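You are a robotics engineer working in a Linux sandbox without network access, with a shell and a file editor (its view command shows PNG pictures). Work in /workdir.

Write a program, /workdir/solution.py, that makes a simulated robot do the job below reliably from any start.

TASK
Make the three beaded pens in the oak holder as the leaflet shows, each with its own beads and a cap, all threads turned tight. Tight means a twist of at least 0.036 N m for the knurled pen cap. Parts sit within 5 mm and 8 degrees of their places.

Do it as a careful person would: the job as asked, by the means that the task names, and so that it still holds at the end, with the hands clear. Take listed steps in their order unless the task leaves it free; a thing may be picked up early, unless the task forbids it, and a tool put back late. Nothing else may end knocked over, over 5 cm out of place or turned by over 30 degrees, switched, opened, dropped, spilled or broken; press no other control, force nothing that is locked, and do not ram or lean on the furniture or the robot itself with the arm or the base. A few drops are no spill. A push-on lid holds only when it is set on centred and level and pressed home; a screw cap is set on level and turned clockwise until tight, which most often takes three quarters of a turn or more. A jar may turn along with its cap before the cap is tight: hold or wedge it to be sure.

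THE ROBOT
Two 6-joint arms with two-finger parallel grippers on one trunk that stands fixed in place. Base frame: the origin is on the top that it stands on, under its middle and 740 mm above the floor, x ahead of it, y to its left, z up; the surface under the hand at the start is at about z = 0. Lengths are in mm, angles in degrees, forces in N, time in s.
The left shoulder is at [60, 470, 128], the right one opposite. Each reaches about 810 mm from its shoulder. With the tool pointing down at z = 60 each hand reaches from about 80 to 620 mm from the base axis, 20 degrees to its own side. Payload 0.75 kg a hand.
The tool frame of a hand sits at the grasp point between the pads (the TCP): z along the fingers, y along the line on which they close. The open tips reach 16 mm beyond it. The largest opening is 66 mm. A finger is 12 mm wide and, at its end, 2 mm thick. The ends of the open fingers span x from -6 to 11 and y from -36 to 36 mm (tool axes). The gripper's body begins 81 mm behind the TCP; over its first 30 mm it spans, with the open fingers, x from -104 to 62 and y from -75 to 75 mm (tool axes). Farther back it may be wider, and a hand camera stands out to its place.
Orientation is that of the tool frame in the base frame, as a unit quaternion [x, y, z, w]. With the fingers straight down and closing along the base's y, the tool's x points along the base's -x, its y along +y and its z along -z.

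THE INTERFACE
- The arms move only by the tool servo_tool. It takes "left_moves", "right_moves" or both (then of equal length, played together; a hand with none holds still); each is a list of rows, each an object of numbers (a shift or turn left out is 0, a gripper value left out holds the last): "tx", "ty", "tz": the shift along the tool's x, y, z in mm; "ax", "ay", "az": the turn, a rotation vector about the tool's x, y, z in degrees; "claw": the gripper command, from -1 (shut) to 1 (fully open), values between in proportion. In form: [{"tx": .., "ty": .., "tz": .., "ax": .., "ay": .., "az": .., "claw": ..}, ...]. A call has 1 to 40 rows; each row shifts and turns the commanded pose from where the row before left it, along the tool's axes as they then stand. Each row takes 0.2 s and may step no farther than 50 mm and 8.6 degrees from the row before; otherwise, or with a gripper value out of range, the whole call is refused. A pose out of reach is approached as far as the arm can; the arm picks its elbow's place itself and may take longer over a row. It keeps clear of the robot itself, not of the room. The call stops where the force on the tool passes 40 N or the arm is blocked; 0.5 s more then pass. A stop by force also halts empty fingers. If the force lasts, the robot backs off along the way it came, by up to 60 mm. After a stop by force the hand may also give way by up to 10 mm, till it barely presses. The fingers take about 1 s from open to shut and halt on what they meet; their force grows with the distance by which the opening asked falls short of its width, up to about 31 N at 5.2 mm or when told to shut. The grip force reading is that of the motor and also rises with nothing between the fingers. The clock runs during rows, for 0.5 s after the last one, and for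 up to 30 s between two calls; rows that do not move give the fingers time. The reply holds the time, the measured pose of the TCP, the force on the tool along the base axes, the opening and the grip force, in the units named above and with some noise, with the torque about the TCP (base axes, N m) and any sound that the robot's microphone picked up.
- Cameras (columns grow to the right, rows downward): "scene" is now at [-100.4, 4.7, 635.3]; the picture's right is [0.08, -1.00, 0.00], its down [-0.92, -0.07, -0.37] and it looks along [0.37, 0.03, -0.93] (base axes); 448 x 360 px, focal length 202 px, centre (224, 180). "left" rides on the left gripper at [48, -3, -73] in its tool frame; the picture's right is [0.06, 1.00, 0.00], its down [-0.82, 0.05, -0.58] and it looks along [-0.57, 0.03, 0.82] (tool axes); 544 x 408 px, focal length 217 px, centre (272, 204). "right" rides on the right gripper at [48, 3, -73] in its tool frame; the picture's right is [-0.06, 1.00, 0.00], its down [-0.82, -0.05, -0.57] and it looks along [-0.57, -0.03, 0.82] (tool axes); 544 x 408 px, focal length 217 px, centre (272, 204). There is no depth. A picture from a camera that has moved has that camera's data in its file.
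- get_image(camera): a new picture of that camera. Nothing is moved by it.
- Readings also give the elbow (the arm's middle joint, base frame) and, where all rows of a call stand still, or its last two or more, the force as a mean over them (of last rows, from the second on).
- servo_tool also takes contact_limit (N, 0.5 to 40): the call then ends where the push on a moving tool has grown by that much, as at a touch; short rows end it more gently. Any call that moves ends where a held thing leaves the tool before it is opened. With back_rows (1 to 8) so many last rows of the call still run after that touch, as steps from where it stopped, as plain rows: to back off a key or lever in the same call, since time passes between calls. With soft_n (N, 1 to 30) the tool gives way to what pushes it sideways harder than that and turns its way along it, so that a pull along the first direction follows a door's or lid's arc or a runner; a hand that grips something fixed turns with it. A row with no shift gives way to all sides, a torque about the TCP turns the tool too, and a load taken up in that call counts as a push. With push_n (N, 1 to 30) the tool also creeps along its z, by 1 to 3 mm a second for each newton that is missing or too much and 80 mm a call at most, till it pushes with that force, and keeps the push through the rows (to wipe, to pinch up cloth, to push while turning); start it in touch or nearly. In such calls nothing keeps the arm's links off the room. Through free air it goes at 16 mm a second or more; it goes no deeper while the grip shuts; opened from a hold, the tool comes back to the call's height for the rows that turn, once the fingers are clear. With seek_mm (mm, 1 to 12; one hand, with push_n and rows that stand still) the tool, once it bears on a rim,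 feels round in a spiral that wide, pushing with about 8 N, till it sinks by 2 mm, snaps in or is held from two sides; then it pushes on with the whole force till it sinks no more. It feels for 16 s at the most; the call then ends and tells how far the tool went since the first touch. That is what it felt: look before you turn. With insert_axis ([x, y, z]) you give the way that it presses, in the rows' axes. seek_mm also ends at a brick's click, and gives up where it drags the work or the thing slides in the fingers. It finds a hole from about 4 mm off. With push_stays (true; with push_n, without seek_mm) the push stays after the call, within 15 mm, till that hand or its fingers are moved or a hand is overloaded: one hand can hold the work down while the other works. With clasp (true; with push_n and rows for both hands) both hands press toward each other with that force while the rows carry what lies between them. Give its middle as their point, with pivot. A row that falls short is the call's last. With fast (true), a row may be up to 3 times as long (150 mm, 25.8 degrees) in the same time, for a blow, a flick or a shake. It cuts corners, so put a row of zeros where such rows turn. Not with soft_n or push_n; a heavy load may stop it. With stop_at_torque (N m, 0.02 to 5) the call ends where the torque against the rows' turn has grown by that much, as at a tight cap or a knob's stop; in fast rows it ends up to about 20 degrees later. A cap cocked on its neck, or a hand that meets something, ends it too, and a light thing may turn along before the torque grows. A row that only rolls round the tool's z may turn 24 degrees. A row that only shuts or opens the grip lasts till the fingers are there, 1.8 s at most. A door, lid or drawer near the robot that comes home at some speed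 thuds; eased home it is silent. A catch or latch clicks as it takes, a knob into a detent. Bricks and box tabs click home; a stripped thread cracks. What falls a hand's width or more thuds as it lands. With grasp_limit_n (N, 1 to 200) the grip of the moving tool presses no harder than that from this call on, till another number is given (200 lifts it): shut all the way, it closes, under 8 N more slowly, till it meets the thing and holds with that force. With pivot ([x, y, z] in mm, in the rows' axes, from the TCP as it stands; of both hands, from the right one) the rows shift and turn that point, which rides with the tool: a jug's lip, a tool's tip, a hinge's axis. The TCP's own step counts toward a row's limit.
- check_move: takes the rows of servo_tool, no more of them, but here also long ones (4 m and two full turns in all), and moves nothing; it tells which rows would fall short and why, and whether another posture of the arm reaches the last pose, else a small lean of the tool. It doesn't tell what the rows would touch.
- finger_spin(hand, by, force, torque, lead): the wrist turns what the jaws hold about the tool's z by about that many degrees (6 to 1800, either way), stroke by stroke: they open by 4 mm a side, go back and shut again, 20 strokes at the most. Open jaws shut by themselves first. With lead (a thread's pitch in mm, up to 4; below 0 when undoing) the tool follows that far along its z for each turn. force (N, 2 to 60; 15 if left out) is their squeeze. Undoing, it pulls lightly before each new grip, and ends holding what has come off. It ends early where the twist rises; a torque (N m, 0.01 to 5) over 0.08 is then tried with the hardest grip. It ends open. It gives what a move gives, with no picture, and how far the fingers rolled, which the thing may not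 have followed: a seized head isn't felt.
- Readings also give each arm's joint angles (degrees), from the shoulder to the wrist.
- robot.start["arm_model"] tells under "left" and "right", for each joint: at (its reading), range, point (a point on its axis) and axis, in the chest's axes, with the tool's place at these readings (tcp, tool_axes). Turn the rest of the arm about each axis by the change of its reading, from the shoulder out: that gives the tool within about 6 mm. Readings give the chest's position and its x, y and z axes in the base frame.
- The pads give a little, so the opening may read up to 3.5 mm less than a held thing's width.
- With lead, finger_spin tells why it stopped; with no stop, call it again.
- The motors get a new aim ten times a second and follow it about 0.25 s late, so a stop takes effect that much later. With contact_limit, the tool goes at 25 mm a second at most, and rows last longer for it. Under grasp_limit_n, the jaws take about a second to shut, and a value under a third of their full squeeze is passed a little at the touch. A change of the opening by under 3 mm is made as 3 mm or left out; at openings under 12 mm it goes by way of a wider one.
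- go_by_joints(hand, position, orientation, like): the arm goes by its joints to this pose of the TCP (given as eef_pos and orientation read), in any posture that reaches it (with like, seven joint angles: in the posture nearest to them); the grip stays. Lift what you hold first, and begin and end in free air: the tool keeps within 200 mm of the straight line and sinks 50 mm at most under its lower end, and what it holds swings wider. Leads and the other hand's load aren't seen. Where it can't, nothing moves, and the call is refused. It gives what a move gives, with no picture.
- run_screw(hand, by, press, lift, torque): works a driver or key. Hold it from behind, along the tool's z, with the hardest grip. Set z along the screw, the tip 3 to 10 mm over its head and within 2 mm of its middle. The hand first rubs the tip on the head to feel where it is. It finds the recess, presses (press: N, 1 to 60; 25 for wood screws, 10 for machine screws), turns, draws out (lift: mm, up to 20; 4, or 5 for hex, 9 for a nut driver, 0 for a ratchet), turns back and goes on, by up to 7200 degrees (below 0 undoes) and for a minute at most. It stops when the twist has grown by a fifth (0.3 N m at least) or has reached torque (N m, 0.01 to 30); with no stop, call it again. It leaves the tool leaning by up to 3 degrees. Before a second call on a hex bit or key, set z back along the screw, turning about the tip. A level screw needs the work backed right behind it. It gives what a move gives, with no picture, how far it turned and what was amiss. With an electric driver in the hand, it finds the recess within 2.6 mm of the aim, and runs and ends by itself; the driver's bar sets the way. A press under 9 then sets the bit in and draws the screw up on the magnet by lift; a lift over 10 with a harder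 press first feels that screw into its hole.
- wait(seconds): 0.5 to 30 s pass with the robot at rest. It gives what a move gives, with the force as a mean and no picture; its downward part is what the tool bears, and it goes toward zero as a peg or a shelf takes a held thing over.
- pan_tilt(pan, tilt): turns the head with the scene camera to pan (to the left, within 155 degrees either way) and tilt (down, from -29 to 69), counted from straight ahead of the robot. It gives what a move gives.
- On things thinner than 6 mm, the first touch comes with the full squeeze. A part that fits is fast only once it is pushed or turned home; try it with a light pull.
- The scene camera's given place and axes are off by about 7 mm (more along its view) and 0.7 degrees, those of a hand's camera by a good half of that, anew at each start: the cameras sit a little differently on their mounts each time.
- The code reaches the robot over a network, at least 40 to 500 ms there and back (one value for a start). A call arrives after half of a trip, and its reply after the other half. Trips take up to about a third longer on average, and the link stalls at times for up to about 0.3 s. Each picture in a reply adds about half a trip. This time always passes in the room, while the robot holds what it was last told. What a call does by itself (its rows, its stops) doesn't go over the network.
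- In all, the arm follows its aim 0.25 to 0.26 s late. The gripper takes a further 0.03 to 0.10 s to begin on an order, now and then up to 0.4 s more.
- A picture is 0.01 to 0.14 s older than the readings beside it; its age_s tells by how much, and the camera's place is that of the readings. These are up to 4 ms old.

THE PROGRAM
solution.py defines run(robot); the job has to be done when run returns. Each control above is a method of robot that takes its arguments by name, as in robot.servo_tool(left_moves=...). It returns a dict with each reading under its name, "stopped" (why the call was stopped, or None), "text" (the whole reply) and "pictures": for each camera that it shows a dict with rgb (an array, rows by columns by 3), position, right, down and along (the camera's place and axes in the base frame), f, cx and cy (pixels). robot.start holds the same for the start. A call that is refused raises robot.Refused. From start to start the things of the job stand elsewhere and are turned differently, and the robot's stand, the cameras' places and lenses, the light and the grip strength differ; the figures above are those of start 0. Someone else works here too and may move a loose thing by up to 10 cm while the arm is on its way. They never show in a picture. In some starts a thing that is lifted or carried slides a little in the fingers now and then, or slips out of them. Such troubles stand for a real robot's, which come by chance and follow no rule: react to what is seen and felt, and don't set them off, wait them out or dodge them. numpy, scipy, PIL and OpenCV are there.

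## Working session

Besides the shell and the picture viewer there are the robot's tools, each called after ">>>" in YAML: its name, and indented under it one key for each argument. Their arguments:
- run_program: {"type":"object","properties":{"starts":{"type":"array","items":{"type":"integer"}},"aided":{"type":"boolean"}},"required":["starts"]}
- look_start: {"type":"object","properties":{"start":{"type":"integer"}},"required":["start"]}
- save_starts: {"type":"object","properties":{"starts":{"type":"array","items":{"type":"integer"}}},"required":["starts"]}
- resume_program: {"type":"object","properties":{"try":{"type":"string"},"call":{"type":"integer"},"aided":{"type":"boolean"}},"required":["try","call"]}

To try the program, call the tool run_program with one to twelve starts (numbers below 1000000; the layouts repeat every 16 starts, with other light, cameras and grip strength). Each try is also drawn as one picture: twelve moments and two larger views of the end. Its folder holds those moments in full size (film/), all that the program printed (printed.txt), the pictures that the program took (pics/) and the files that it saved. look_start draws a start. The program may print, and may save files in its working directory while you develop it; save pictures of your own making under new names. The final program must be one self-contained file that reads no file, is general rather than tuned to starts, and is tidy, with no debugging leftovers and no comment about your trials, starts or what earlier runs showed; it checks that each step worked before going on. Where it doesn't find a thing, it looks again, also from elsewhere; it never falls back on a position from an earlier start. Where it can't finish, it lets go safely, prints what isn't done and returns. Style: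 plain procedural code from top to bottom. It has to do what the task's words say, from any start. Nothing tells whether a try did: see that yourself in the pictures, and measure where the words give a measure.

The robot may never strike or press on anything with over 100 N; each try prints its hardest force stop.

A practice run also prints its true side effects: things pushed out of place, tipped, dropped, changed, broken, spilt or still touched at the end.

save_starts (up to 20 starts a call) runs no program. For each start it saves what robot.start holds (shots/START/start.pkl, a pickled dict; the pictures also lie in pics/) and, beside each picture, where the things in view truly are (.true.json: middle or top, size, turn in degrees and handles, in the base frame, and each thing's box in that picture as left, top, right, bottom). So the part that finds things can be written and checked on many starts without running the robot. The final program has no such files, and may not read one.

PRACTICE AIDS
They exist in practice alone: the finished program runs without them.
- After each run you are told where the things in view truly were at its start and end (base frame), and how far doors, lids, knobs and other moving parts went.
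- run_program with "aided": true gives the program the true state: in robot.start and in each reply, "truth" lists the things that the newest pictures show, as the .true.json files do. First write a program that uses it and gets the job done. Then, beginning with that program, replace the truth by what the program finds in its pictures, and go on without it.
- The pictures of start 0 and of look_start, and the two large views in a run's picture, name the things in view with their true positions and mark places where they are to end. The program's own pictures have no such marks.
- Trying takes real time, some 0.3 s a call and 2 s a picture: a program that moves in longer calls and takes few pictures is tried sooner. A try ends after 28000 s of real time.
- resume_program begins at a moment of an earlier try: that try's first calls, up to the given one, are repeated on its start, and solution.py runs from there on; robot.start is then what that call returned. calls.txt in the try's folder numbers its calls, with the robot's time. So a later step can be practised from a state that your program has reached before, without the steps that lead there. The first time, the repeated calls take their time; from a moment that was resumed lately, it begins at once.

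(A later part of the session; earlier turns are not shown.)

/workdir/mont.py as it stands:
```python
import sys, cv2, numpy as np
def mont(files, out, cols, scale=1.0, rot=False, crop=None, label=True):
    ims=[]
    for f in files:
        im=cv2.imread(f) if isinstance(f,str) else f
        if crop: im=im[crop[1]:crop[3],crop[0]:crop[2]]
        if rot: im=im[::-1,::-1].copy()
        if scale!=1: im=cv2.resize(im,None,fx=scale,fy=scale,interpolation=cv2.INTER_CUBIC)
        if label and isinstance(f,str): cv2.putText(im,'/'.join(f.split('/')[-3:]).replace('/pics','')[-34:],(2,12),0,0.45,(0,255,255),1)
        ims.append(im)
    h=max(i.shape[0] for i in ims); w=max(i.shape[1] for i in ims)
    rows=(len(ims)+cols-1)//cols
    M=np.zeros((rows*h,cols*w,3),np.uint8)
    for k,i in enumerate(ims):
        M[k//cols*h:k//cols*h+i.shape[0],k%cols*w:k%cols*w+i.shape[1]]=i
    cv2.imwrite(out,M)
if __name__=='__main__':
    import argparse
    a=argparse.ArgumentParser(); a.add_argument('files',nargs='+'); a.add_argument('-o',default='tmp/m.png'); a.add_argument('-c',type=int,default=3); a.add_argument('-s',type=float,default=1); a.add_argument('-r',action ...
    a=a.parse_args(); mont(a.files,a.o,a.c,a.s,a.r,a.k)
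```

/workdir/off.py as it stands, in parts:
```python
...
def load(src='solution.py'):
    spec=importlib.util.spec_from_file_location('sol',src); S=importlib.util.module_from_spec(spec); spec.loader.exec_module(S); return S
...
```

View /workdir/tmp/m.png

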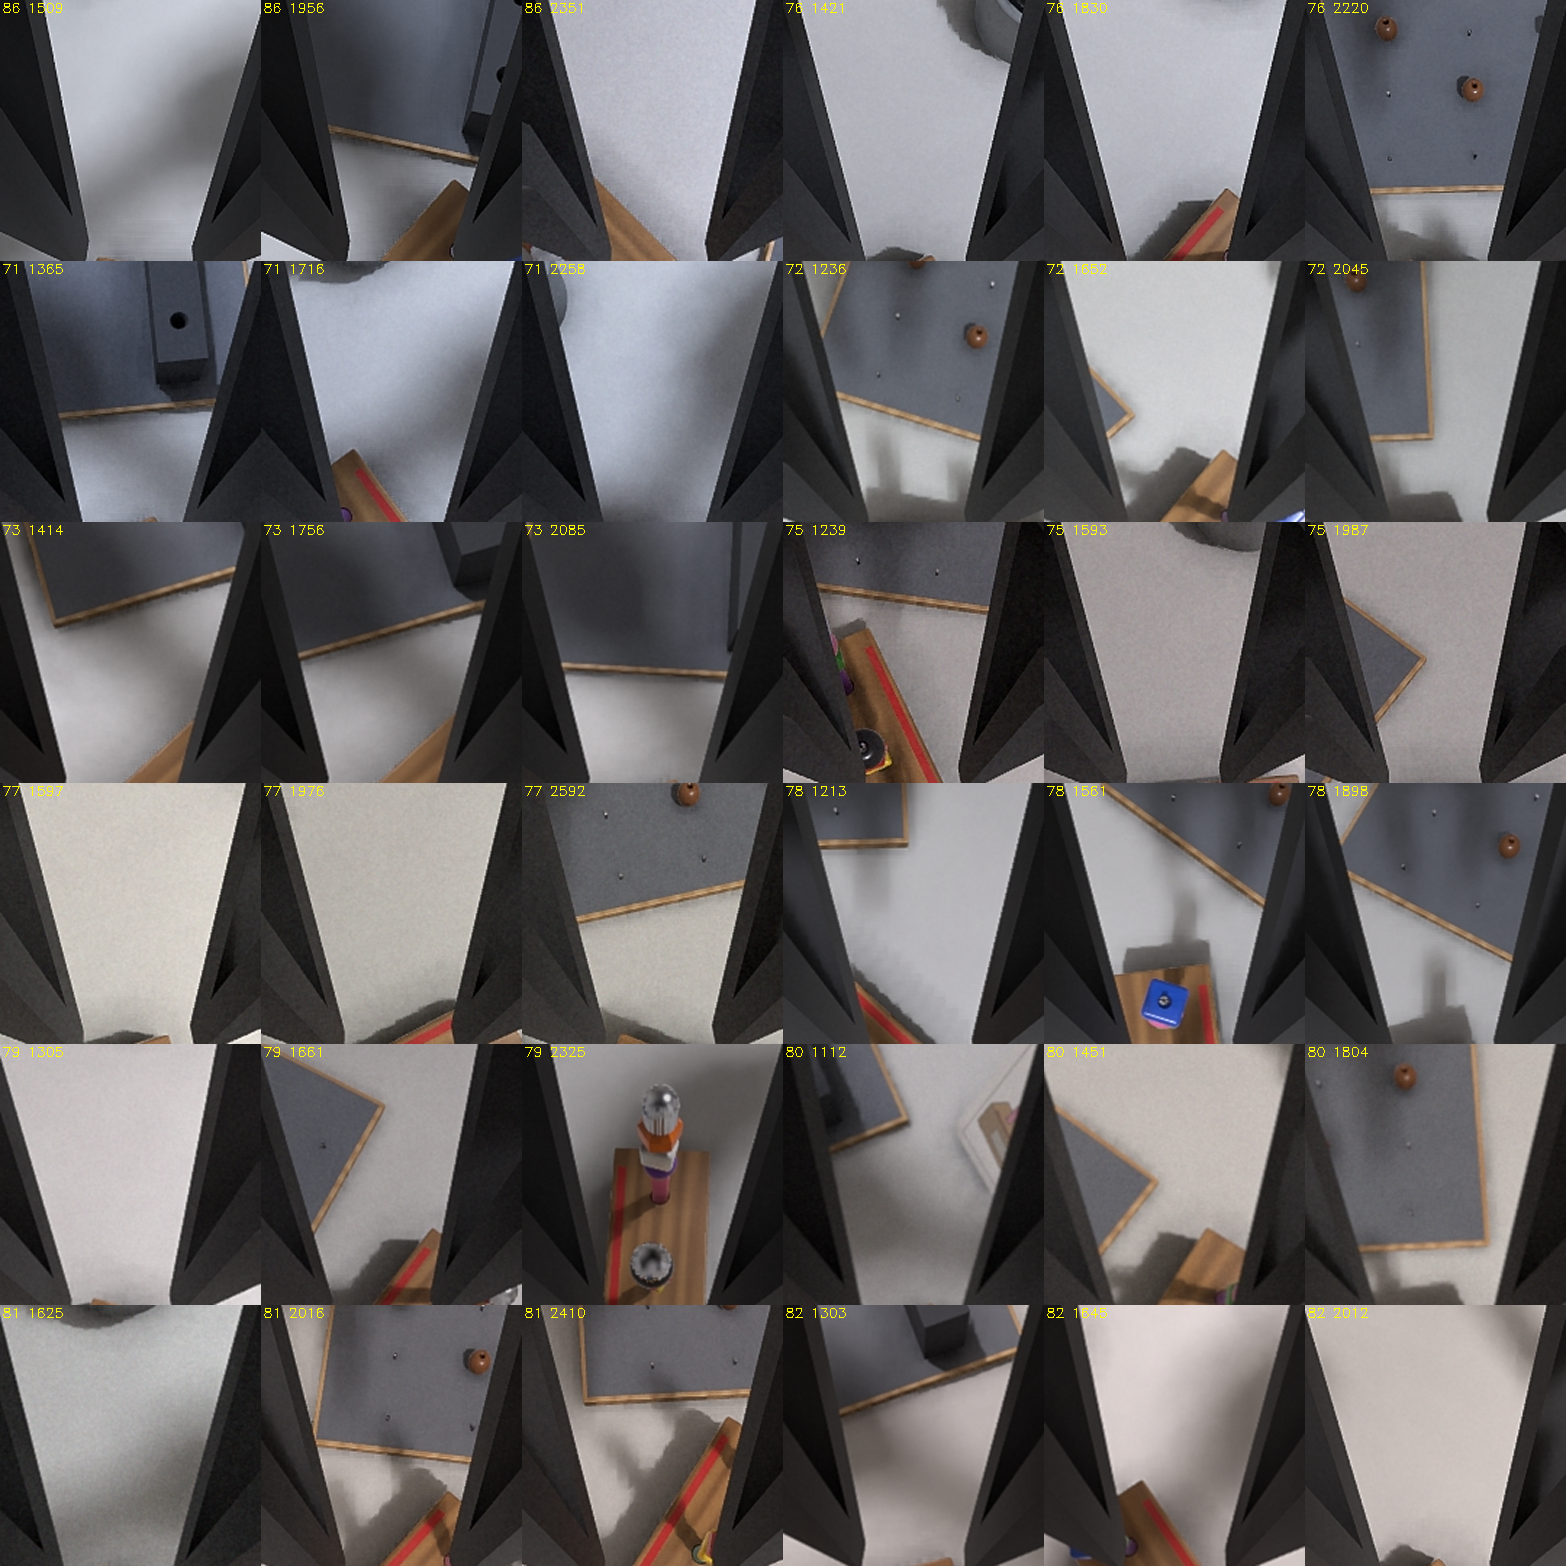

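```bash
cd /workdir && cat > t88.py <<'E'
"""the latest hand picture that shows each pen well, after its last strokes"""
import sys,glob,os,json,cv2,numpy as np
from mont import mont
H={86:(371,-6,61),76:(327,54,-23),71:(313,-67,-159),72:(283,47,-174),73:(283,-86,26),75:(300,72,-58),77:(384,60,-36),78:(261,50,-45),79:(403,32,-10),80:(285,-17,-176),81:(347,14,55),82:(271,-32,177)}
ims=[]
for s,(x,y,a) in H.items():
    run=f'runs/046_start{s}'
    T=[float(l.split()[1]) for l in open(run+'/calls.txt') if 'get_image' in l]
    F=sorted(glob.glob(run+'/pics/*.png'),key=lambda f:(int(os.path.basename(f).split('_')[0]),f))
    F=[f for f in F if int(os.path.basename(f).split('_')[0])>0]
    I=[i for i in range(1,len(T)) if T[i]-T[i-1]>70]
    I=I[:2]+I[-1:]
    for k,i in enumerate(I):
        p=np.array([x+60*(k-1)*np.cos(np.radians(a)),y+60*(k-1)*np.sin(np.radians(a)),120])
        j=i+1
        c=json.load(open(F[j][:-4]+'.json')); d=p-c['position']
        u,v=c['cx']+c['f']*(d@c['right'])/(d@c['along']),c['cy']+c['f']*(d@c['down'])/(d@c['along'])
        im=cv2.getRectSubPix(cv2.imread(F[j]),(130,130),(float(u),float(v)))[::-1,::-1]
        im=cv2.resize(im,None,fx=2,fy=2,interpolation=cv2.INTER_CUBIC).copy()
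        cv2.putText(im,f'{s} {["pink","teal","purple"][k]} {T[j]:.0f}',(2,12),0,.45,(0,255,255)); ims.append(im)
mont(ims,'tmp/m.png',6)
E
python t88.py
```

```text
(no output)
```

View /workdir/tmp/m.png

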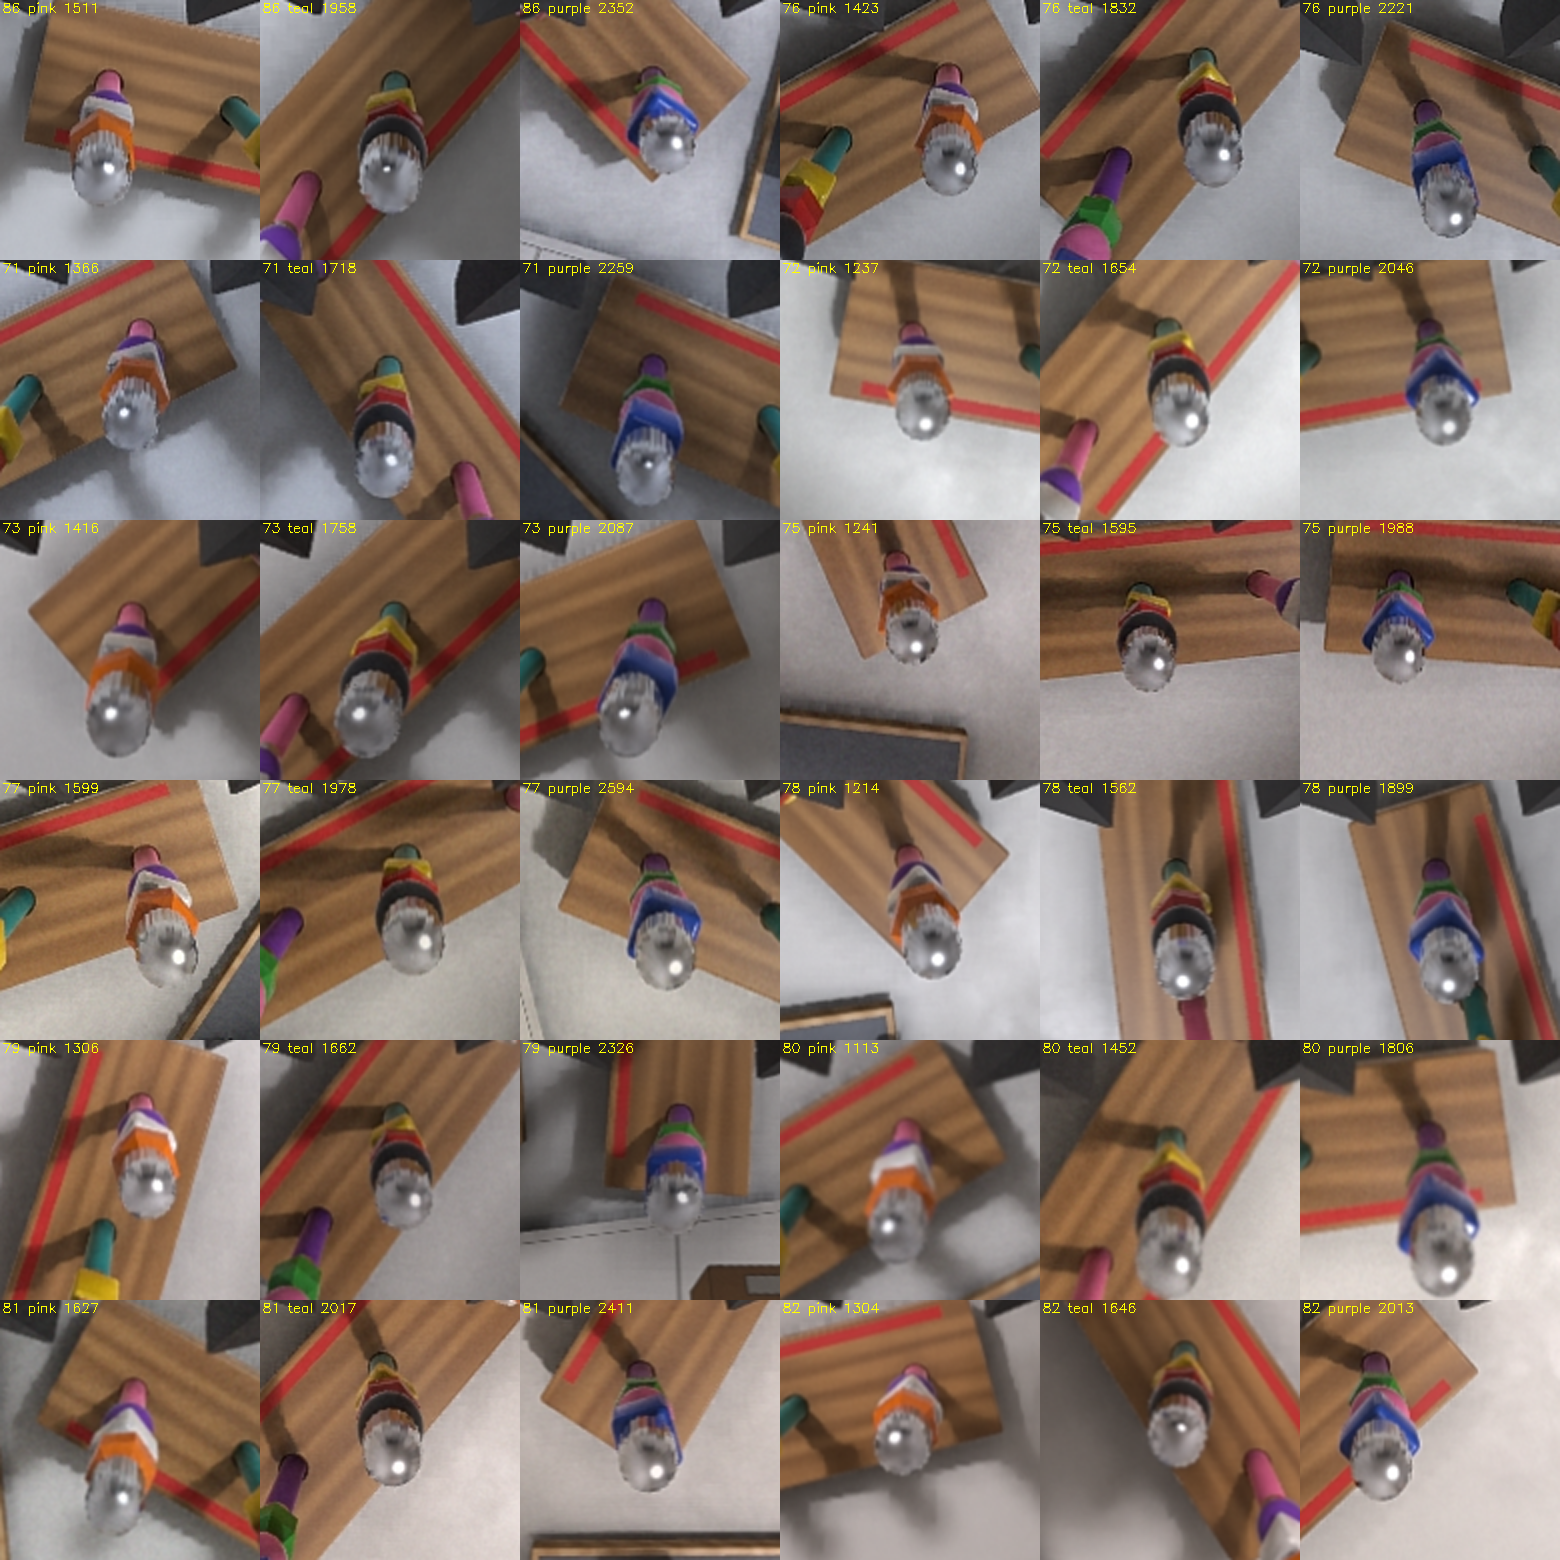

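```bash
cd /workdir && cmp solution.py tmp/final_046.py && cp -r src tmp/src_046
```

```text
(no output)
```

>>> run_program:
  starts: [83,84,85,90,87,88,89,91,92,93,94,95]
  aided: false

```text
start 83: the program ran to its end; ended at 2052 s after 1069 calls; force stops 0; side effects: none; picture: runs/047_start83/film.png
truly, at the start (base frame, mm): oak pen holder middle [321.0, 45.0, 23.0], turned 169.0 degrees; pink pen blank middle [360.0, 243.0, 82.0], turned -84.0 degrees; purple round bead middle [242.0, -133.0, 16.0], turned -162.0 degrees; white cube bead middle [248.0, -314.0, 16.0], turned 16.0 degrees; teal pen blank middle [348.0, 362.0, 82.0], turned -84.0 degrees; yellow cube bead middle [411.0, -265.0, 16.0], turned 22.0 degrees; red faceted bead middle [130.0, -317.0, 8.0], turned -24.0 degrees; black round bead middle [376.0, -121.0, 16.0], turned -15.0 degrees; purple pen blank middle [354.0, 302.0, 82.0], turned -84.0 degrees; pink round bead middle [296.0, -349.0, 8.0], turned 165.0 degrees; blue cube bead middle [392.0, -208.0, 16.0], turned 12.0 degrees; brown round bead middle [279.0, -184.0, 16.0], turned -84.0 degrees; brown round bead middle [354.0, -232.0, 16.0], turned -84.0 degrees; bead board middle [282.0, -211.0, 7.0], turned -84.0 degrees; brown round bead middle [215.0, -246.0, 16.0], turned -84.0 degrees; pen blank board middle [294.0, 296.0, 23.0], turned -84.0 degrees
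truly, at the end (base frame, mm): oak pen holder middle [322.0, 45.0, 23.0], turned 169.0 degrees; pink pen blank middle [381.0, 34.0, 74.0], turned 31.0 degrees; purple round bead middle [381.0, 34.0, 98.0], turned 112.0 degrees; white cube bead middle [381.0, 34.0, 114.0], turned -91.0 degrees; orange faceted bead middle [381.0, 34.0, 130.0], turned -33.0 degrees; teal pen blank middle [322.0, 45.0, 74.0], turned 4.0 degrees; yellow cube bead middle [322.0, 45.0, 98.0], turned 157.0 degrees; red faceted bead middle [322.0, 46.0, 114.0], turned 65.0 degrees; black round bead middle [322.0, 46.0, 130.0], turned -60.0 degrees; green faceted bead middle [261.0, 56.0, 98.0], turned 19.0 degrees; pink round bead middle [261.0, 55.0, 114.0], turned 78.0 degrees; blue cube bead middle [261.0, 55.0, 130.0], turned 13.0 degrees; knurled pen cap middle [322.0, 46.0, 146.0], turned -170.0 degrees; knurled pen cap middle [261.0, 55.0, 146.0], turned -93.0 degrees; yellow tie-dyed t-shirt middle [256.0, 571.0, 34.0], its own corners (two of the hem, then the upper outer ends) [[336.0, 579.0, 2.0], [264.0, 568.0, 1.0], [207.0, 669.0, 1.0], [311.0, 495.0, 1.0]], the middle of its top edge [168.0, 595.0, 8.0], 20% lying open; pen blank board middle [294.0, 297.0, 23.0], turned -84.0 degrees
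no red part was found
the left arm was stopped: out of reach
the left arm was stopped: out of reach
All three pens are beaded, and their caps are tight.

start 84: the program ran to its end; ended at 2751 s after 1289 calls; force stops 0; side effects: none; picture: runs/047_start84/film.png
truly, at the start (base frame, mm): oak pen holder middle [380.0, 20.0, 23.0], turned 155.0 degrees; pink pen blank middle [422.0, 208.0, 82.0], turned -88.0 degrees; purple round bead middle [407.0, -222.0, 16.0], turned -78.0 degrees; white cube bead middle [451.0, -255.0, 16.0], turned 59.0 degrees; teal pen blank middle [418.0, 328.0, 82.0], turned -88.0 degrees; yellow cube bead middle [456.0, -174.0, 16.0], turned -64.0 degrees; black round bead middle [505.0, -141.0, 8.0], turned 76.0 degrees; purple pen blank middle [420.0, 268.0, 82.0], turned -88.0 degrees; pink round bead middle [315.0, -314.0, 16.0], turned 46.0 degrees; knurled pen cap middle [255.0, 305.0, 16.0], turned 176.0 degrees; brown round bead middle [345.0, -203.0, 16.0], turned -90.0 degrees; bead board middle [345.0, -230.0, 7.0], turned -90.0 degrees; brown round bead middle [415.0, -258.0, 16.0], turned -90.0 degrees; pen blank board middle [360.0, 265.0, 23.0], turned -88.0 degrees; beaded pen leaflet middle [618.0, 4.0, 133.0], turned -89.0 degrees
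truly, at the end (base frame, mm): oak pen holder middle [382.0, 22.0, 23.0], turned 157.0 degrees; pink pen blank middle [437.0, -2.0, 74.0], turned -94.0 degrees; purple round bead middle [437.0, -3.0, 98.0], turned -156.0 degrees; white cube bead middle [437.0, -2.0, 114.0], turned -92.0 degrees; orange faceted bead middle [437.0, -2.0, 130.0], turned 11.0 degrees; teal pen blank middle [382.0, 21.0, 74.0], turned -140.0 degrees; yellow cube bead middle [381.0, 21.0, 98.0], turned 121.0 degrees; red faceted bead middle [381.0, 21.0, 114.0], turned -91.0 degrees; black round bead middle [381.0, 21.0, 130.0], turned -69.0 degrees; purple pen blank middle [328.0, 45.0, 74.0], turned 85.0 degrees; green faceted bead middle [328.0, 45.0, 98.0], turned 101.0 degrees; pink round bead middle [329.0, 45.0, 114.0], turned -95.0 degrees; blue cube bead middle [329.0, 45.0, 130.0], turned -146.0 degrees; knurled pen cap middle [382.0, 21.0, 146.0], turned 162.0 degrees; knurled pen cap middle [329.0, 45.0, 146.0], turned -76.0 degrees; yellow tie-dyed t-shirt middle [306.0, 571.0, 34.0], its own corners (two of the hem, then the upper outer ends) [[386.0, 579.0, 2.0], [314.0, 568.0, 1.0], [257.0, 669.0, 1.0], [361.0, 495.0, 1.0]], the middle of its top edge [218.0, 595.0, 8.0], 20% lying open
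no red part was found
the right arm was stopped: stopped in row 19 (right hand): the held thing left the tool; the commanded pose is now the measured one
All three pens are beaded, and their caps are tight.

start 85: the program ran to its end; ended at 2326 s after 1255 calls; force stops 0; side effects: none; picture: runs/047_start85/film.png
truly, at the start (base frame, mm): oak pen holder middle [333.0, -11.0, 23.0], turned -41.0 degrees; pink pen blank middle [423.0, 175.0, 82.0], turned -91.0 degrees; purple round bead middle [397.0, -200.0, 16.0], turned -137.0 degrees; white cube bead middle [303.0, -215.0, 16.0], turned -114.0 degrees; orange faceted bead middle [240.0, -365.0, 16.0], turned 80.0 degrees; teal pen blank middle [425.0, 295.0, 82.0], turned -91.0 degrees; yellow cube bead middle [483.0, -247.0, 8.0], turned 152.0 degrees; black round bead middle [380.0, -295.0, 16.0], turned -123.0 degrees; purple pen blank middle [424.0, 235.0, 82.0], turned -91.0 degrees; pink round bead middle [261.0, -132.0, 8.0], turned -12.0 degrees; blue cube bead middle [469.0, -306.0, 16.0], turned 167.0 degrees; knurled pen cap middle [269.0, 157.0, 16.0], turned -144.0 degrees; knurled pen cap middle [244.0, 265.0, 16.0], turned -156.0 degrees; pen blank board middle [364.0, 236.0, 23.0], turned -91.0 degrees; brown round bead middle [345.0, -253.0, 16.0], turned -90.0 degrees; brown round bead middle [275.0, -308.0, 16.0], turned -90.0 degrees
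truly, at the end (base frame, mm): oak pen holder middle [335.0, -9.0, 23.0], turned -39.0 degrees; pink pen blank middle [288.0, 29.0, 74.0], turned -60.0 degrees; purple round bead middle [288.0, 29.0, 98.0], turned 57.0 degrees; white cube bead middle [288.0, 29.0, 114.0], turned -4.0 degrees; orange faceted bead middle [288.0, 29.0, 130.0], turned 145.0 degrees; purple pen blank middle [382.0, -47.0, 74.0], turned -44.0 degrees; green faceted bead middle [383.0, -47.0, 98.0], turned -34.0 degrees; pink round bead middle [383.0, -48.0, 114.0], turned -170.0 degrees; blue cube bead middle [383.0, -48.0, 130.0], turned 126.0 degrees; knurled pen cap middle [289.0, 29.0, 146.0], turned 66.0 degrees; knurled pen cap middle [383.0, -47.0, 146.0], turned 2.0 degrees; yellow tie-dyed t-shirt middle [306.0, 521.0, 34.0], its own corners (two of the hem, then the upper outer ends) [[386.0, 529.0, 2.0], [314.0, 518.0, 1.0], [257.0, 619.0, 1.0], [361.0, 445.0, 1.0]], the middle of its top edge [218.0, 545.0, 8.0], 20% lying open; brown round bead middle [274.0, -308.0, 16.0], turned -90.0 degrees; brown round bead middle [414.0, -308.0, 16.0], turned -90.0 degrees; bead board middle [344.0, -281.0, 7.0], turned -90.0 degrees; brown round bead middle [344.0, -253.0, 16.0], turned -90.0 degrees
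no cap part was found
All three pens are beaded, and their caps are tight.

start 90: the program ran to its end; ended at 1885 s after 980 calls; force stops 0; side effects: none; picture: runs/047_start90/film.png
truly, at the start (base frame, mm): oak pen holder middle [258.0, 94.0, 23.0], turned -139.0 degrees; pink pen blank middle [374.0, 295.0, 82.0], turned -90.0 degrees; purple round bead middle [295.0, -207.0, 16.0], turned -90.0 degrees; white cube bead middle [420.0, -192.0, 16.0], turned 130.0 degrees; orange faceted bead middle [169.0, -219.0, 16.0], turned 136.0 degrees; teal pen blank middle [375.0, 415.0, 82.0], turned -90.0 degrees; yellow cube bead middle [267.0, -267.0, 16.0], turned 103.0 degrees; red faceted bead middle [79.0, -264.0, 8.0], turned -159.0 degrees; black round bead middle [270.0, -113.0, 16.0], turned 163.0 degrees; purple pen blank middle [375.0, 355.0, 82.0], turned -90.0 degrees; green faceted bead middle [187.0, -123.0, 16.0], turned 106.0 degrees; pink round bead middle [358.0, -300.0, 8.0], turned -138.0 degrees; blue cube bead middle [401.0, -146.0, 16.0], turned 29.0 degrees; brown round bead middle [295.0, -152.0, 16.0], turned -90.0 degrees; brown round bead middle [365.0, -207.0, 16.0], turned -90.0 degrees; bead board middle [295.0, -180.0, 7.0], turned -90.0 degrees
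truly, at the end (base frame, mm): oak pen holder middle [260.0, 95.0, 23.0], turned -138.0 degrees; pink pen blank middle [303.0, 135.0, 74.0], turned 159.0 degrees; purple round bead middle [303.0, 134.0, 98.0], turned -50.0 degrees; white cube bead middle [302.0, 134.0, 114.0], turned 66.0 degrees; orange faceted bead middle [302.0, 135.0, 130.0], turned -68.0 degrees; teal pen blank middle [259.0, 95.0, 74.0], turned 10.0 degrees; yellow cube bead middle [258.0, 95.0, 98.0], turned 167.0 degrees; red faceted bead middle [258.0, 95.0, 114.0], turned -15.0 degrees; black round bead middle [257.0, 95.0, 130.0], turned 38.0 degrees; purple pen blank middle [214.0, 55.0, 74.0], turned 95.0 degrees; green faceted bead middle [213.0, 55.0, 98.0], turned -142.0 degrees; pink round bead middle [213.0, 55.0, 114.0], turned 85.0 degrees; blue cube bead middle [213.0, 55.0, 130.0], turned 62.0 degrees; knurled pen cap middle [213.0, 55.0, 146.0], turned -128.0 degrees; knurled pen cap middle [257.0, 94.0, 146.0], turned -171.0 degrees; pen blank board middle [315.0, 355.0, 23.0], turned -90.0 degrees
All three pens are beaded, and their caps are tight.

start 87: the program ran to its end; ended at 1601 s after 781 calls; force stops 0; side effects: none; picture: runs/047_start87/film.png
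truly, at the start (base frame, mm): oak pen holder middle [314.0, -65.0, 23.0], turned -160.0 degrees; pink pen blank middle [426.0, 136.0, 82.0], turned -92.0 degrees; purple round bead middle [437.0, -156.0, 8.0], turned -58.0 degrees; white cube bead middle [387.0, -188.0, 16.0], turned -24.0 degrees; teal pen blank middle [430.0, 256.0, 82.0], turned -92.0 degrees; yellow cube bead middle [495.0, -361.0, 8.0], turned 74.0 degrees; black round bead middle [469.0, -266.0, 16.0], turned -173.0 degrees; purple pen blank middle [428.0, 196.0, 82.0], turned -92.0 degrees; green faceted bead middle [268.0, -433.0, 8.0], turned -63.0 degrees; blue cube bead middle [311.0, -236.0, 16.0], turned 174.0 degrees; knurled pen cap middle [241.0, 156.0, 16.0], turned -106.0 degrees; knurled pen cap middle [282.0, 164.0, 16.0], turned -141.0 degrees; knurled pen cap middle [241.0, 281.0, 16.0], turned 69.0 degrees; brown round bead middle [345.0, -252.0, 16.0], turned -90.0 degrees; pen blank board middle [368.0, 198.0, 23.0], turned -92.0 degrees; bead board middle [345.0, -280.0, 7.0], turned -90.0 degrees
truly, at the end (base frame, mm): oak pen holder middle [314.0, -65.0, 23.0], turned -160.0 degrees; red faceted bead middle [-14.0, -310.0, 8.0], turned -63.0 degrees; black round bead middle [469.0, -266.0, 16.0], turned -173.0 degrees; blue cube bead middle [311.0, -236.0, 16.0], turned 174.0 degrees; knurled pen cap middle [241.0, 156.0, 16.0], turned -106.0 degrees; knurled pen cap middle [241.0, 281.0, 16.0], turned 69.0 degrees; yellow tie-dyed t-shirt middle [306.0, 521.0, 34.0], its own corners (two of the hem, then the upper outer ends) [[385.0, 529.0, 2.0], [314.0, 518.0, 1.0], [257.0, 619.0, 1.0], [360.0, 445.0, 1.0]], the middle of its top edge [218.0, 545.0, 8.0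], 20% lying open; brown round bead middle [275.0, -308.0, 16.0], turned -90.0 degrees; brown round bead middle [415.0, -308.0, 16.0], turned -90.0 degrees; bead board middle [345.0, -280.0, 7.0], turned -90.0 degrees; brown round bead middle [345.0, -253.0, 16.0], turned -90.0 degrees; pen blank board middle [368.0, 198.0, 23.0], turned -92.0 degrees
no white part was found
the right arm was stopped: stopped in row 9 (right hand): the held thing left the tool; the commanded pose is now the measured one
no red part was found
no red part was found
no red part was found
no red part was found
no red part was found
no red part was found
Stopped: six tries have failed. Not done: red bead onto the teal pen; pink bead onto the purple pen; orange bead onto the pink pen; black bead onto the teal pen; blue bead onto the purple pen; cap tight on the pink pen; cap tight on the teal pen; cap tight on the purple pen.

start 88: the program ran to its end; ended at 2109 s after 1109 calls; force stops 0; side effects: none; picture: runs/047_start88/film.png
truly, at the start (base frame, mm): oak pen holder middle [283.0, 47.0, 23.0], turned -174.0 degrees; pink pen blank middle [408.0, 272.0, 82.0], turned -93.0 degrees; purple round bead middle [374.0, -353.0, 9.0], turned -143.0 degrees; white cube bead middle [390.0, -254.0, 16.0], turned -7.0 degrees; orange faceted bead middle [146.0, -187.0, 8.0], turned 165.0 degrees; teal pen blank middle [415.0, 392.0, 82.0], turned -93.0 degrees; yellow cube bead middle [306.0, -176.0, 16.0], turned 166.0 degrees; red faceted bead middle [169.0, -176.0, 9.0], turned 89.0 degrees; black round bead middle [458.0, -147.0, 16.0], turned -2.0 degrees; purple pen blank middle [412.0, 332.0, 82.0], turned -93.0 degrees; green faceted bead middle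 [164.0, -266.0, 8.0], turned -116.0 degrees; pink round bead middle [416.0, -110.0, 16.0], turned -131.0 degrees; blue cube bead middle [322.0, -312.0, 8.0], turned -90.0 degrees; knurled pen cap middle [263.0, 260.0, 16.0], turned 10.0 degrees; brown round bead middle [345.0, -152.0, 16.0], turned -90.0 degrees; brown round bead middle [275.0, -207.0, 16.0], turned -90.0 degrees
truly, at the end (base frame, mm): oak pen holder middle [283.0, 47.0, 23.0], turned -174.0 degrees; purple round bead middle [343.0, 53.0, 98.0], turned 93.0 degrees; white cube bead middle [343.0, 53.0, 114.0], turned -90.0 degrees; orange faceted bead middle [344.0, 53.0, 130.0], turned -3.0 degrees; teal pen blank middle [283.0, 48.0, 74.0], turned -49.0 degrees; yellow cube bead middle [283.0, 49.0, 98.0], turned 68.0 degrees; red faceted bead middle [283.0, 49.0, 114.0], turned -144.0 degrees; black round bead middle [282.0, 50.0, 130.0], turned -42.0 degrees; green faceted bead middle [224.0, 39.0, 98.0], turned -111.0 degrees; pink round bead middle [224.0, 38.0, 114.0], turned 124.0 degrees; blue cube bead middle [224.0, 38.0, 130.0], turned -57.0 degrees; knurled pen cap middle [282.0, 49.0, 146.0], turned -54.0 degrees; knurled pen cap middle [224.0, 38.0, 146.0], turned 80.0 degrees; pen blank board middle [351.0, 336.0, 23.0], turned -93.0 degrees; yellow tie-dyed t-shirt middle [306.0, 621.0, 34.0], its own corners (two of the hem, then the upper outer ends) [[386.0, 629.0, 2.0], [314.0, 618.0, 1.0], [257.0, 719.0, 1.0], [361.0, 545.0, 1.0]], the middle of its top edge [218.0, 645.0, 8.0], 20% lying open; brown round bead middle [276.0, -207.0, 16.0], turned -90.0 degrees
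All three pens are beaded, and their caps are tight.

start 89: the program ran to its end; ended at 2039 s after 1067 calls; force stops 0; side effects: none; picture: runs/047_start89/film.png
truly, at the start (base frame, mm): oak pen holder middle [283.0, -85.0, 23.0], turned 26.0 degrees; pink pen blank middle [405.0, 120.0, 82.0], turned -90.0 degrees; purple round bead middle [343.0, -436.0, 16.0], turned -73.0 degrees; white cube bead middle [379.0, -392.0, 16.0], turned 64.0 degrees; teal pen blank middle [405.0, 240.0, 82.0], turned -90.0 degrees; yellow cube bead middle [312.0, -294.0, 16.0], turned 175.0 degrees; red faceted bead middle [246.0, -399.0, 16.0], turned -13.0 degrees; purple pen blank middle [405.0, 180.0, 82.0], turned -90.0 degrees; green faceted bead middle [281.0, -473.0, 8.0], turned 164.0 degrees; pink round bead middle [471.0, -233.0, 16.0], turned -32.0 degrees; blue cube bead middle [499.0, -368.0, 8.0], turned -101.0 degrees; pen blank board middle [345.0, 180.0, 23.0], turned -90.0 degrees; brown round bead middle [345.0, -302.0, 16.0], turned -90.0 degrees; beaded pen leaflet middle [613.0, -29.0, 133.0], turned -89.0 degrees; brown round bead middle [275.0, -357.0, 16.0], turned -90.0 degrees; bead board middle [345.0, -330.0, 7.0], turned -90.0 degrees
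truly, at the end (base frame, mm): oak pen holder middle [283.0, -86.0, 23.0], turned 27.0 degrees; pink pen blank middle [229.0, -113.0, 74.0], turned 107.0 degrees; purple round bead middle [229.0, -113.0, 98.0], turned -54.0 degrees; white cube bead middle [229.0, -113.0, 114.0], turned -10.0 degrees; orange faceted bead middle [229.0, -113.0, 130.0], turned -132.0 degrees; teal pen blank middle [283.0, -86.0, 74.0], turned -117.0 degrees; yellow cube bead middle [283.0, -86.0, 98.0], turned 124.0 degrees; red faceted bead middle [283.0, -86.0, 114.0], turned -166.0 degrees; black round bead middle [283.0, -86.0, 130.0], turned 129.0 degrees; purple pen blank middle [337.0, -60.0, 74.0], turned 132.0 degrees; green faceted bead middle [338.0, -60.0, 98.0], turned 2.0 degrees; pink round bead middle [338.0, -60.0, 114.0], turned -24.0 degrees; blue cube bead middle [338.0, -61.0, 130.0], turned 92.0 degrees; knurled pen cap middle [229.0, -113.0, 146.0], turned -46.0 degrees; knurled pen cap middle [338.0, -61.0, 146.0], turned 95.0 degrees; knurled pen cap middle [283.0, -86.0, 146.0], turned -133.0 degrees
the right arm was stopped: out of reach
All three pens are beaded, and their caps are tight.

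start 91: the program ran to its end; ended at 2344 s after 1006 calls; force stops 0; side effects: none; picture: runs/047_start91/film.png
truly, at the start (base frame, mm): oak pen holder middle [300.0, 75.0, 23.0], turned -58.0 degrees; pink pen blank middle [405.0, 270.0, 82.0], turned -90.0 degrees; purple round bead middle [470.0, -203.0, 16.0], turned 73.0 degrees; white cube bead middle [442.0, -138.0, 16.0], turned 52.0 degrees; teal pen blank middle [405.0, 390.0, 82.0], turned -90.0 degrees; yellow cube bead middle [432.0, -61.0, 8.0], turned -86.0 degrees; black round bead middle [305.0, -98.0, 16.0], turned 1.0 degrees; purple pen blank middle [405.0, 330.0, 82.0], turned -90.0 degrees; green faceted bead middle [244.0, -260.0, 16.0], turned -155.0 degrees; pink round bead middle [328.0, -316.0, 8.0], turned 127.0 degrees; blue cube bead middle [458.0, -267.0, 16.0], turned -55.0 degrees; knurled pen cap middle [284.0, 266.0, 16.0], turned -121.0 degrees; knurled pen cap middle [238.0, 301.0, 16.0], turned 92.0 degrees; brown round bead middle [345.0, -152.0, 16.0], turned -90.0 degrees; bead board middle [345.0, -180.0, 7.0], turned -90.0 degrees; brown round bead middle [275.0, -207.0, 16.0], turned -90.0 degrees
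truly, at the end (base frame, mm): oak pen holder middle [300.0, 75.0, 23.0], turned -58.0 degrees; pink pen blank middle [269.0, 126.0, 74.0], turned 25.0 degrees; purple round bead middle [269.0, 126.0, 98.0], turned -27.0 degrees; white cube bead middle [270.0, 126.0, 114.0], turned -11.0 degrees; orange faceted bead middle [270.0, 126.0, 130.0], turned -164.0 degrees; yellow cube bead middle [301.0, 75.0, 98.0], turned 36.0 degrees; red faceted bead middle [301.0, 75.0, 114.0], turned -53.0 degrees; black round bead middle [301.0, 75.0, 130.0], turned -25.0 degrees; green faceted bead middle [331.0, 23.0, 98.0], turned 180.0 degrees; pink round bead middle [330.0, 23.0, 114.0], turned -8.0 degrees; blue cube bead middle [330.0, 23.0, 130.0], turned -33.0 degrees; knurled pen cap middle [301.0, 75.0, 146.0], turned 105.0 degrees; knurled pen cap middle [329.0, 23.0, 146.0], turned 102.0 degrees; pen blank board middle [345.0, 330.0, 23.0], turned -90.0 degrees; yellow tie-dyed t-shirt middle [306.0, 621.0, 34.0], its own corners (two of the hem, then the upper outer ends) [[385.0, 629.0, 2.0], [314.0, 618.0, 1.0], [257.0, 719.0, 1.0], [360.0, 545.0, 1.0]], the middle of its top edge [218.0, 645.0, 8.0], 20% lying open; brown round bead middle [275.0, -209.0, 16.0], turned -90.0 degrees
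All three pens are beaded, and their caps are tight.

start 92: the program ran to its end; ended at 1897 s after 1018 calls; force stops 0; side effects: none; picture: runs/047_start92/film.png
truly, at the start (base frame, mm): oak pen holder middle [327.0, 53.0, 23.0], turned -23.0 degrees; pink pen blank middle [386.0, 276.0, 82.0], turned -88.0 degrees; purple round bead middle [308.0, -86.0, 16.0], turned 43.0 degrees; white cube bead middle [494.0, -224.0, 8.0], turned 92.0 degrees; orange faceted bead middle [141.0, -302.0, 8.0], turned 165.0 degrees; teal pen blank middle [381.0, 396.0, 82.0], turned -88.0 degrees; yellow cube bead middle [382.0, -217.0, 16.0], turned -170.0 degrees; red faceted bead middle [214.0, -325.0, 8.0], turned -93.0 degrees; black round bead middle [530.0, -172.0, 8.0], turned -55.0 degrees; purple pen blank middle [384.0, 336.0, 82.0], turned -88.0 degrees; pink round bead middle [325.0, -185.0, 16.0], turned -85.0 degrees; blue cube bead middle [218.0, -89.0, 16.0], turned -56.0 degrees; brown round bead middle [345.0, -152.0, 16.0], turned -90.0 degrees; bead board middle [345.0, -180.0, 7.0], turned -90.0 degrees; brown round bead middle [275.0, -207.0, 16.0], turned -90.0 degrees; brown round bead middle [415.0, -207.0, 16.0], turned -90.0 degrees
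truly, at the end (base frame, mm): oak pen holder middle [328.0, 53.0, 23.0], turned -23.0 degrees; pink pen blank middle [272.0, 77.0, 74.0], turned -50.0 degrees; purple round bead middle [272.0, 77.0, 98.0], turned -36.0 degrees; white cube bead middle [272.0, 76.0, 114.0], turned 7.0 degrees; orange faceted bead middle [272.0, 76.0, 130.0], turned -156.0 degrees; teal pen blank middle [328.0, 53.0, 74.0], turned 106.0 degrees; yellow cube bead middle [328.0, 53.0, 98.0], turned 58.0 degrees; red faceted bead middle [327.0, 53.0, 114.0], turned -124.0 degrees; black round bead middle [327.0, 53.0, 130.0], turned 175.0 degrees; purple pen blank middle [382.0, 30.0, 74.0], turned 179.0 degrees; green faceted bead middle [381.0, 30.0, 98.0], turned -176.0 degrees; pink round bead middle [381.0, 31.0, 114.0], turned -165.0 degrees; blue cube bead middle [381.0, 31.0, 130.0], turned -71.0 degrees; knurled pen cap middle [272.0, 76.0, 146.0], turned -106.0 degrees; knurled pen cap middle [381.0, 31.0, 146.0], turned 135.0 degrees; knurled pen cap middle [327.0, 53.0, 146.0], turned -120.0 degrees
All three pens are beaded, and their caps are tight.

start 93: the program ran to its end; ended at 2380 s after 1235 calls; force stops 0; side effects: none; picture: runs/047_start93/film.png
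truly, at the start (base frame, mm): oak pen holder middle [383.0, 60.0, 23.0], turned -36.0 degrees; pink pen blank middle [405.0, 220.0, 82.0], turned -90.0 degrees; purple round bead middle [448.0, -83.0, 9.0], turned 18.0 degrees; orange faceted bead middle [177.0, -347.0, 8.0], turned -53.0 degrees; teal pen blank middle [405.0, 340.0, 82.0], turned -90.0 degrees; yellow cube bead middle [338.0, -107.0, 8.0], turned -7.0 degrees; red faceted bead middle [178.0, -307.0, 8.0], turned -166.0 degrees; black round bead middle [364.0, -262.0, 16.0], turned -118.0 degrees; purple pen blank middle [405.0, 280.0, 82.0], turned -90.0 degrees; green faceted bead middle [235.0, -360.0, 8.0], turned -153.0 degrees; pink round bead middle [397.0, -375.0, 8.0], turned -81.0 degrees; blue cube bead middle [461.0, -275.0, 16.0], turned 140.0 degrees; knurled pen cap middle [220.0, 204.0, 16.0], turned 123.0 degrees; knurled pen cap middle [250.0, 290.0, 16.0], turned -71.0 degrees; brown round bead middle [345.0, -203.0, 16.0], turned -90.0 degrees; bead board middle [345.0, -230.0, 7.0], turned -90.0 degrees
truly, at the end (base frame, mm): oak pen holder middle [385.0, 62.0, 23.0], turned -36.0 degrees; pink pen blank middle [337.0, 96.0, 74.0], turned -27.0 degrees; black round bead middle [385.0, 62.0, 130.0], turned -148.0 degrees; purple pen blank middle [433.0, 26.0, 74.0], turned -165.0 degrees; green faceted bead middle [433.0, 25.0, 98.0], turned -130.0 degrees; pink round bead middle [433.0, 25.0, 114.0], turned -123.0 degrees; blue cube bead middle [432.0, 25.0, 130.0], turned -87.0 degrees; knurled pen cap middle [385.0, 62.0, 146.0], turned -70.0 degrees; knurled pen cap middle [433.0, 25.0, 146.0], turned -118.0 degrees; yellow tie-dyed t-shirt middle [306.0, 571.0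, 34.0], its own corners (two of the hem, then the upper outer ends) [[386.0, 579.0, 2.0], [314.0, 568.0, 1.0], [257.0, 669.0, 1.0], [361.0, 495.0, 1.0]], the middle of its top edge [218.0, 595.0, 8.0], 20% lying open; pen blank board middle [344.0, 280.0, 23.0], turned -90.0 degrees; brown round bead middle [275.0, -258.0, 16.0], turned -90.0 degrees; brown round bead middle [415.0, -257.0, 16.0], turned -90.0 degrees; bead board middle [345.0, -230.0, 7.0], turned -90.0 degrees; brown round bead middle [345.0, -202.0, 16.0], turned -90.0 degrees
the left hand has no proper hold of its part
All three pens are beaded, and their caps are tight.

start 94: the program ran to its end; ended at 1835 s after 998 calls; force stops 0; side effects: none; picture: runs/047_start94/film.png
truly, at the start (base frame, mm): oak pen holder middle [261.0, 51.0, 23.0], turned -45.0 degrees; pink pen blank middle [416.0, 243.0, 82.0], turned -86.0 degrees; purple round bead middle [470.0, -288.0, 16.0], turned -143.0 degrees; white cube bead middle [442.0, -193.0, 16.0], turned -126.0 degrees; orange faceted bead middle [275.0, -147.0, 16.0], turned -90.0 degrees; teal pen blank middle [407.0, 362.0, 82.0], turned -86.0 degrees; yellow cube bead middle [218.0, -127.0, 16.0], turned -97.0 degrees; red faceted bead middle [151.0, -290.0, 8.0], turned -80.0 degrees; black round bead middle [376.0, -151.0, 16.0], turned 44.0 degrees; purple pen blank middle [411.0, 302.0, 82.0], turned -86.0 degrees; green faceted bead middle [169.0, -337.0, 8.0], turned 35.0 degrees; pink round bead middle [368.0, -286.0, 16.0], turned 60.0 degrees; blue cube bead middle [307.0, -245.0, 16.0], turned 26.0 degrees; knurled pen cap middle [247.0, 287.0, 16.0], turned -180.0 degrees; knurled pen cap middle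 [231.0, 204.0, 16.0], turned 35.0 degrees; knurled pen cap middle [279.0, 384.0, 16.0], turned -169.0 degrees
truly, at the end (base frame, mm): oak pen holder middle [259.0, 54.0, 23.0], turned -45.0 degrees; pink pen blank middle [216.0, 96.0, 74.0], turned 93.0 degrees; purple round bead middle [216.0, 96.0, 98.0], turned -170.0 degrees; white cube bead middle [216.0, 96.0, 114.0], turned -112.0 degrees; orange faceted bead middle [215.0, 96.0, 130.0], turned 166.0 degrees; yellow cube bead middle [260.0, 54.0, 98.0], turned 39.0 degrees; red faceted bead middle [260.0, 54.0, 114.0], turned -53.0 degrees; black round bead middle [259.0, 54.0, 130.0], turned -121.0 degrees; green faceted bead middle [302.0, 11.0, 98.0], turned -164.0 degrees; pink round bead middle [302.0, 11.0, 114.0], turned -154.0 degrees; blue cube bead middle [302.0, 11.0, 130.0], turned -110.0 degrees; knurled pen cap middle [215.0, 96.0, 146.0], turned 82.0 degrees; knurled pen cap middle [259.0, 54.0, 146.0], turned -161.0 degrees; knurled pen cap middle [302.0, 11.0, 146.0], turned -130.0 degrees; yellow tie-dyed t-shirt middle [306.0, 571.0, 34.0], its own corners (two of the hem, then the upper outer ends) [[385.0, 579.0, 2.0], [314.0, 568.0, 1.0], [257.0, 669.0, 1.0], [360.0, 495.0, 1.0]], the middle of its top edge [218.0, 595.0, 8.0], 20% lying open; pen blank board middle [351.0, 298.0, 23.0], turned -86.0 degrees
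All three pens are beaded, and their caps are tight.

start 95: the program ran to its end; ended at 2705 s after 1326 calls; force stops 0; side effects: none; picture: runs/047_start95/film.png
truly, at the start (base frame, mm): oak pen holder middle [403.0, 31.0, 23.0], turned -10.0 degrees; pink pen blank middle [405.0, 270.0, 82.0], turned -90.0 degrees; purple round bead middle [310.0, -225.0, 16.0], turned -57.0 degrees; white cube bead middle [470.0, -187.0, 16.0], turned -129.0 degrees; teal pen blank middle [405.0, 390.0, 82.0], turned -90.0 degrees; black round bead middle [506.0, -93.0, 8.0], turned 80.0 degrees; purple pen blank middle [405.0, 330.0, 82.0], turned -90.0 degrees; green faceted bead middle [274.0, -323.0, 8.0], turned -35.0 degrees; pink round bead middle [258.0, -76.0, 16.0], turned 179.0 degrees; blue cube bead middle [307.0, -83.0, 16.0], turned -109.0 degrees; knurled pen cap middle [230.0, 375.0, 16.0], turned -51.0 degrees; knurled pen cap middle [259.0, 423.0, 16.0], turned 116.0 degrees; brown round bead middle [345.0, -152.0, 16.0], turned -90.0 degrees; bead board middle [345.0, -180.0, 7.0], turned -90.0 degrees; brown round bead middle [275.0, -207.0, 16.0], turned -90.0 degrees; brown round bead middle [415.0, -207.0, 16.0], turned -90.0 degrees
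truly, at the end (base frame, mm): oak pen holder middle [404.0, 32.0, 23.0], turned -11.0 degrees; pink pen blank middle [346.0, 43.0, 74.0], turned -58.0 degrees; purple round bead middle [346.0, 43.0, 98.0], turned 0.0 degrees; white cube bead middle [346.0, 43.0, 114.0], turned 153.0 degrees; orange faceted bead middle [346.0, 43.0, 130.0], turned -59.0 degrees; teal pen blank middle [404.0, 32.0, 74.0], turned 114.0 degrees; yellow cube bead middle [404.0, 31.0, 98.0], turned 157.0 degrees; red faceted bead middle [404.0, 31.0, 114.0], turned 36.0 degrees; black round bead middle [404.0, 31.0, 130.0], turned 53.0 degrees; purple pen blank middle [462.0, 21.0, 74.0], turned 157.0 degrees; green faceted bead middle [462.0, 21.0, 98.0], turned 106.0 degrees; pink round bead middle [462.0, 21.0, 114.0], turned -99.0 degrees; blue cube bead middle [461.0, 21.0, 130.0], turned -22.0 degrees; knurled pen cap middle [461.0, 21.0, 146.0], turned -31.0 degrees; knurled pen cap middle [346.0, 43.0, 146.0], turned -143.0 degrees; pen blank board middle [343.0, 330.0, 23.0], turned -90.0 degrees
no cap part was found
the right hand has no proper hold of its part
All three pens are beaded, and their caps are tight.
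```

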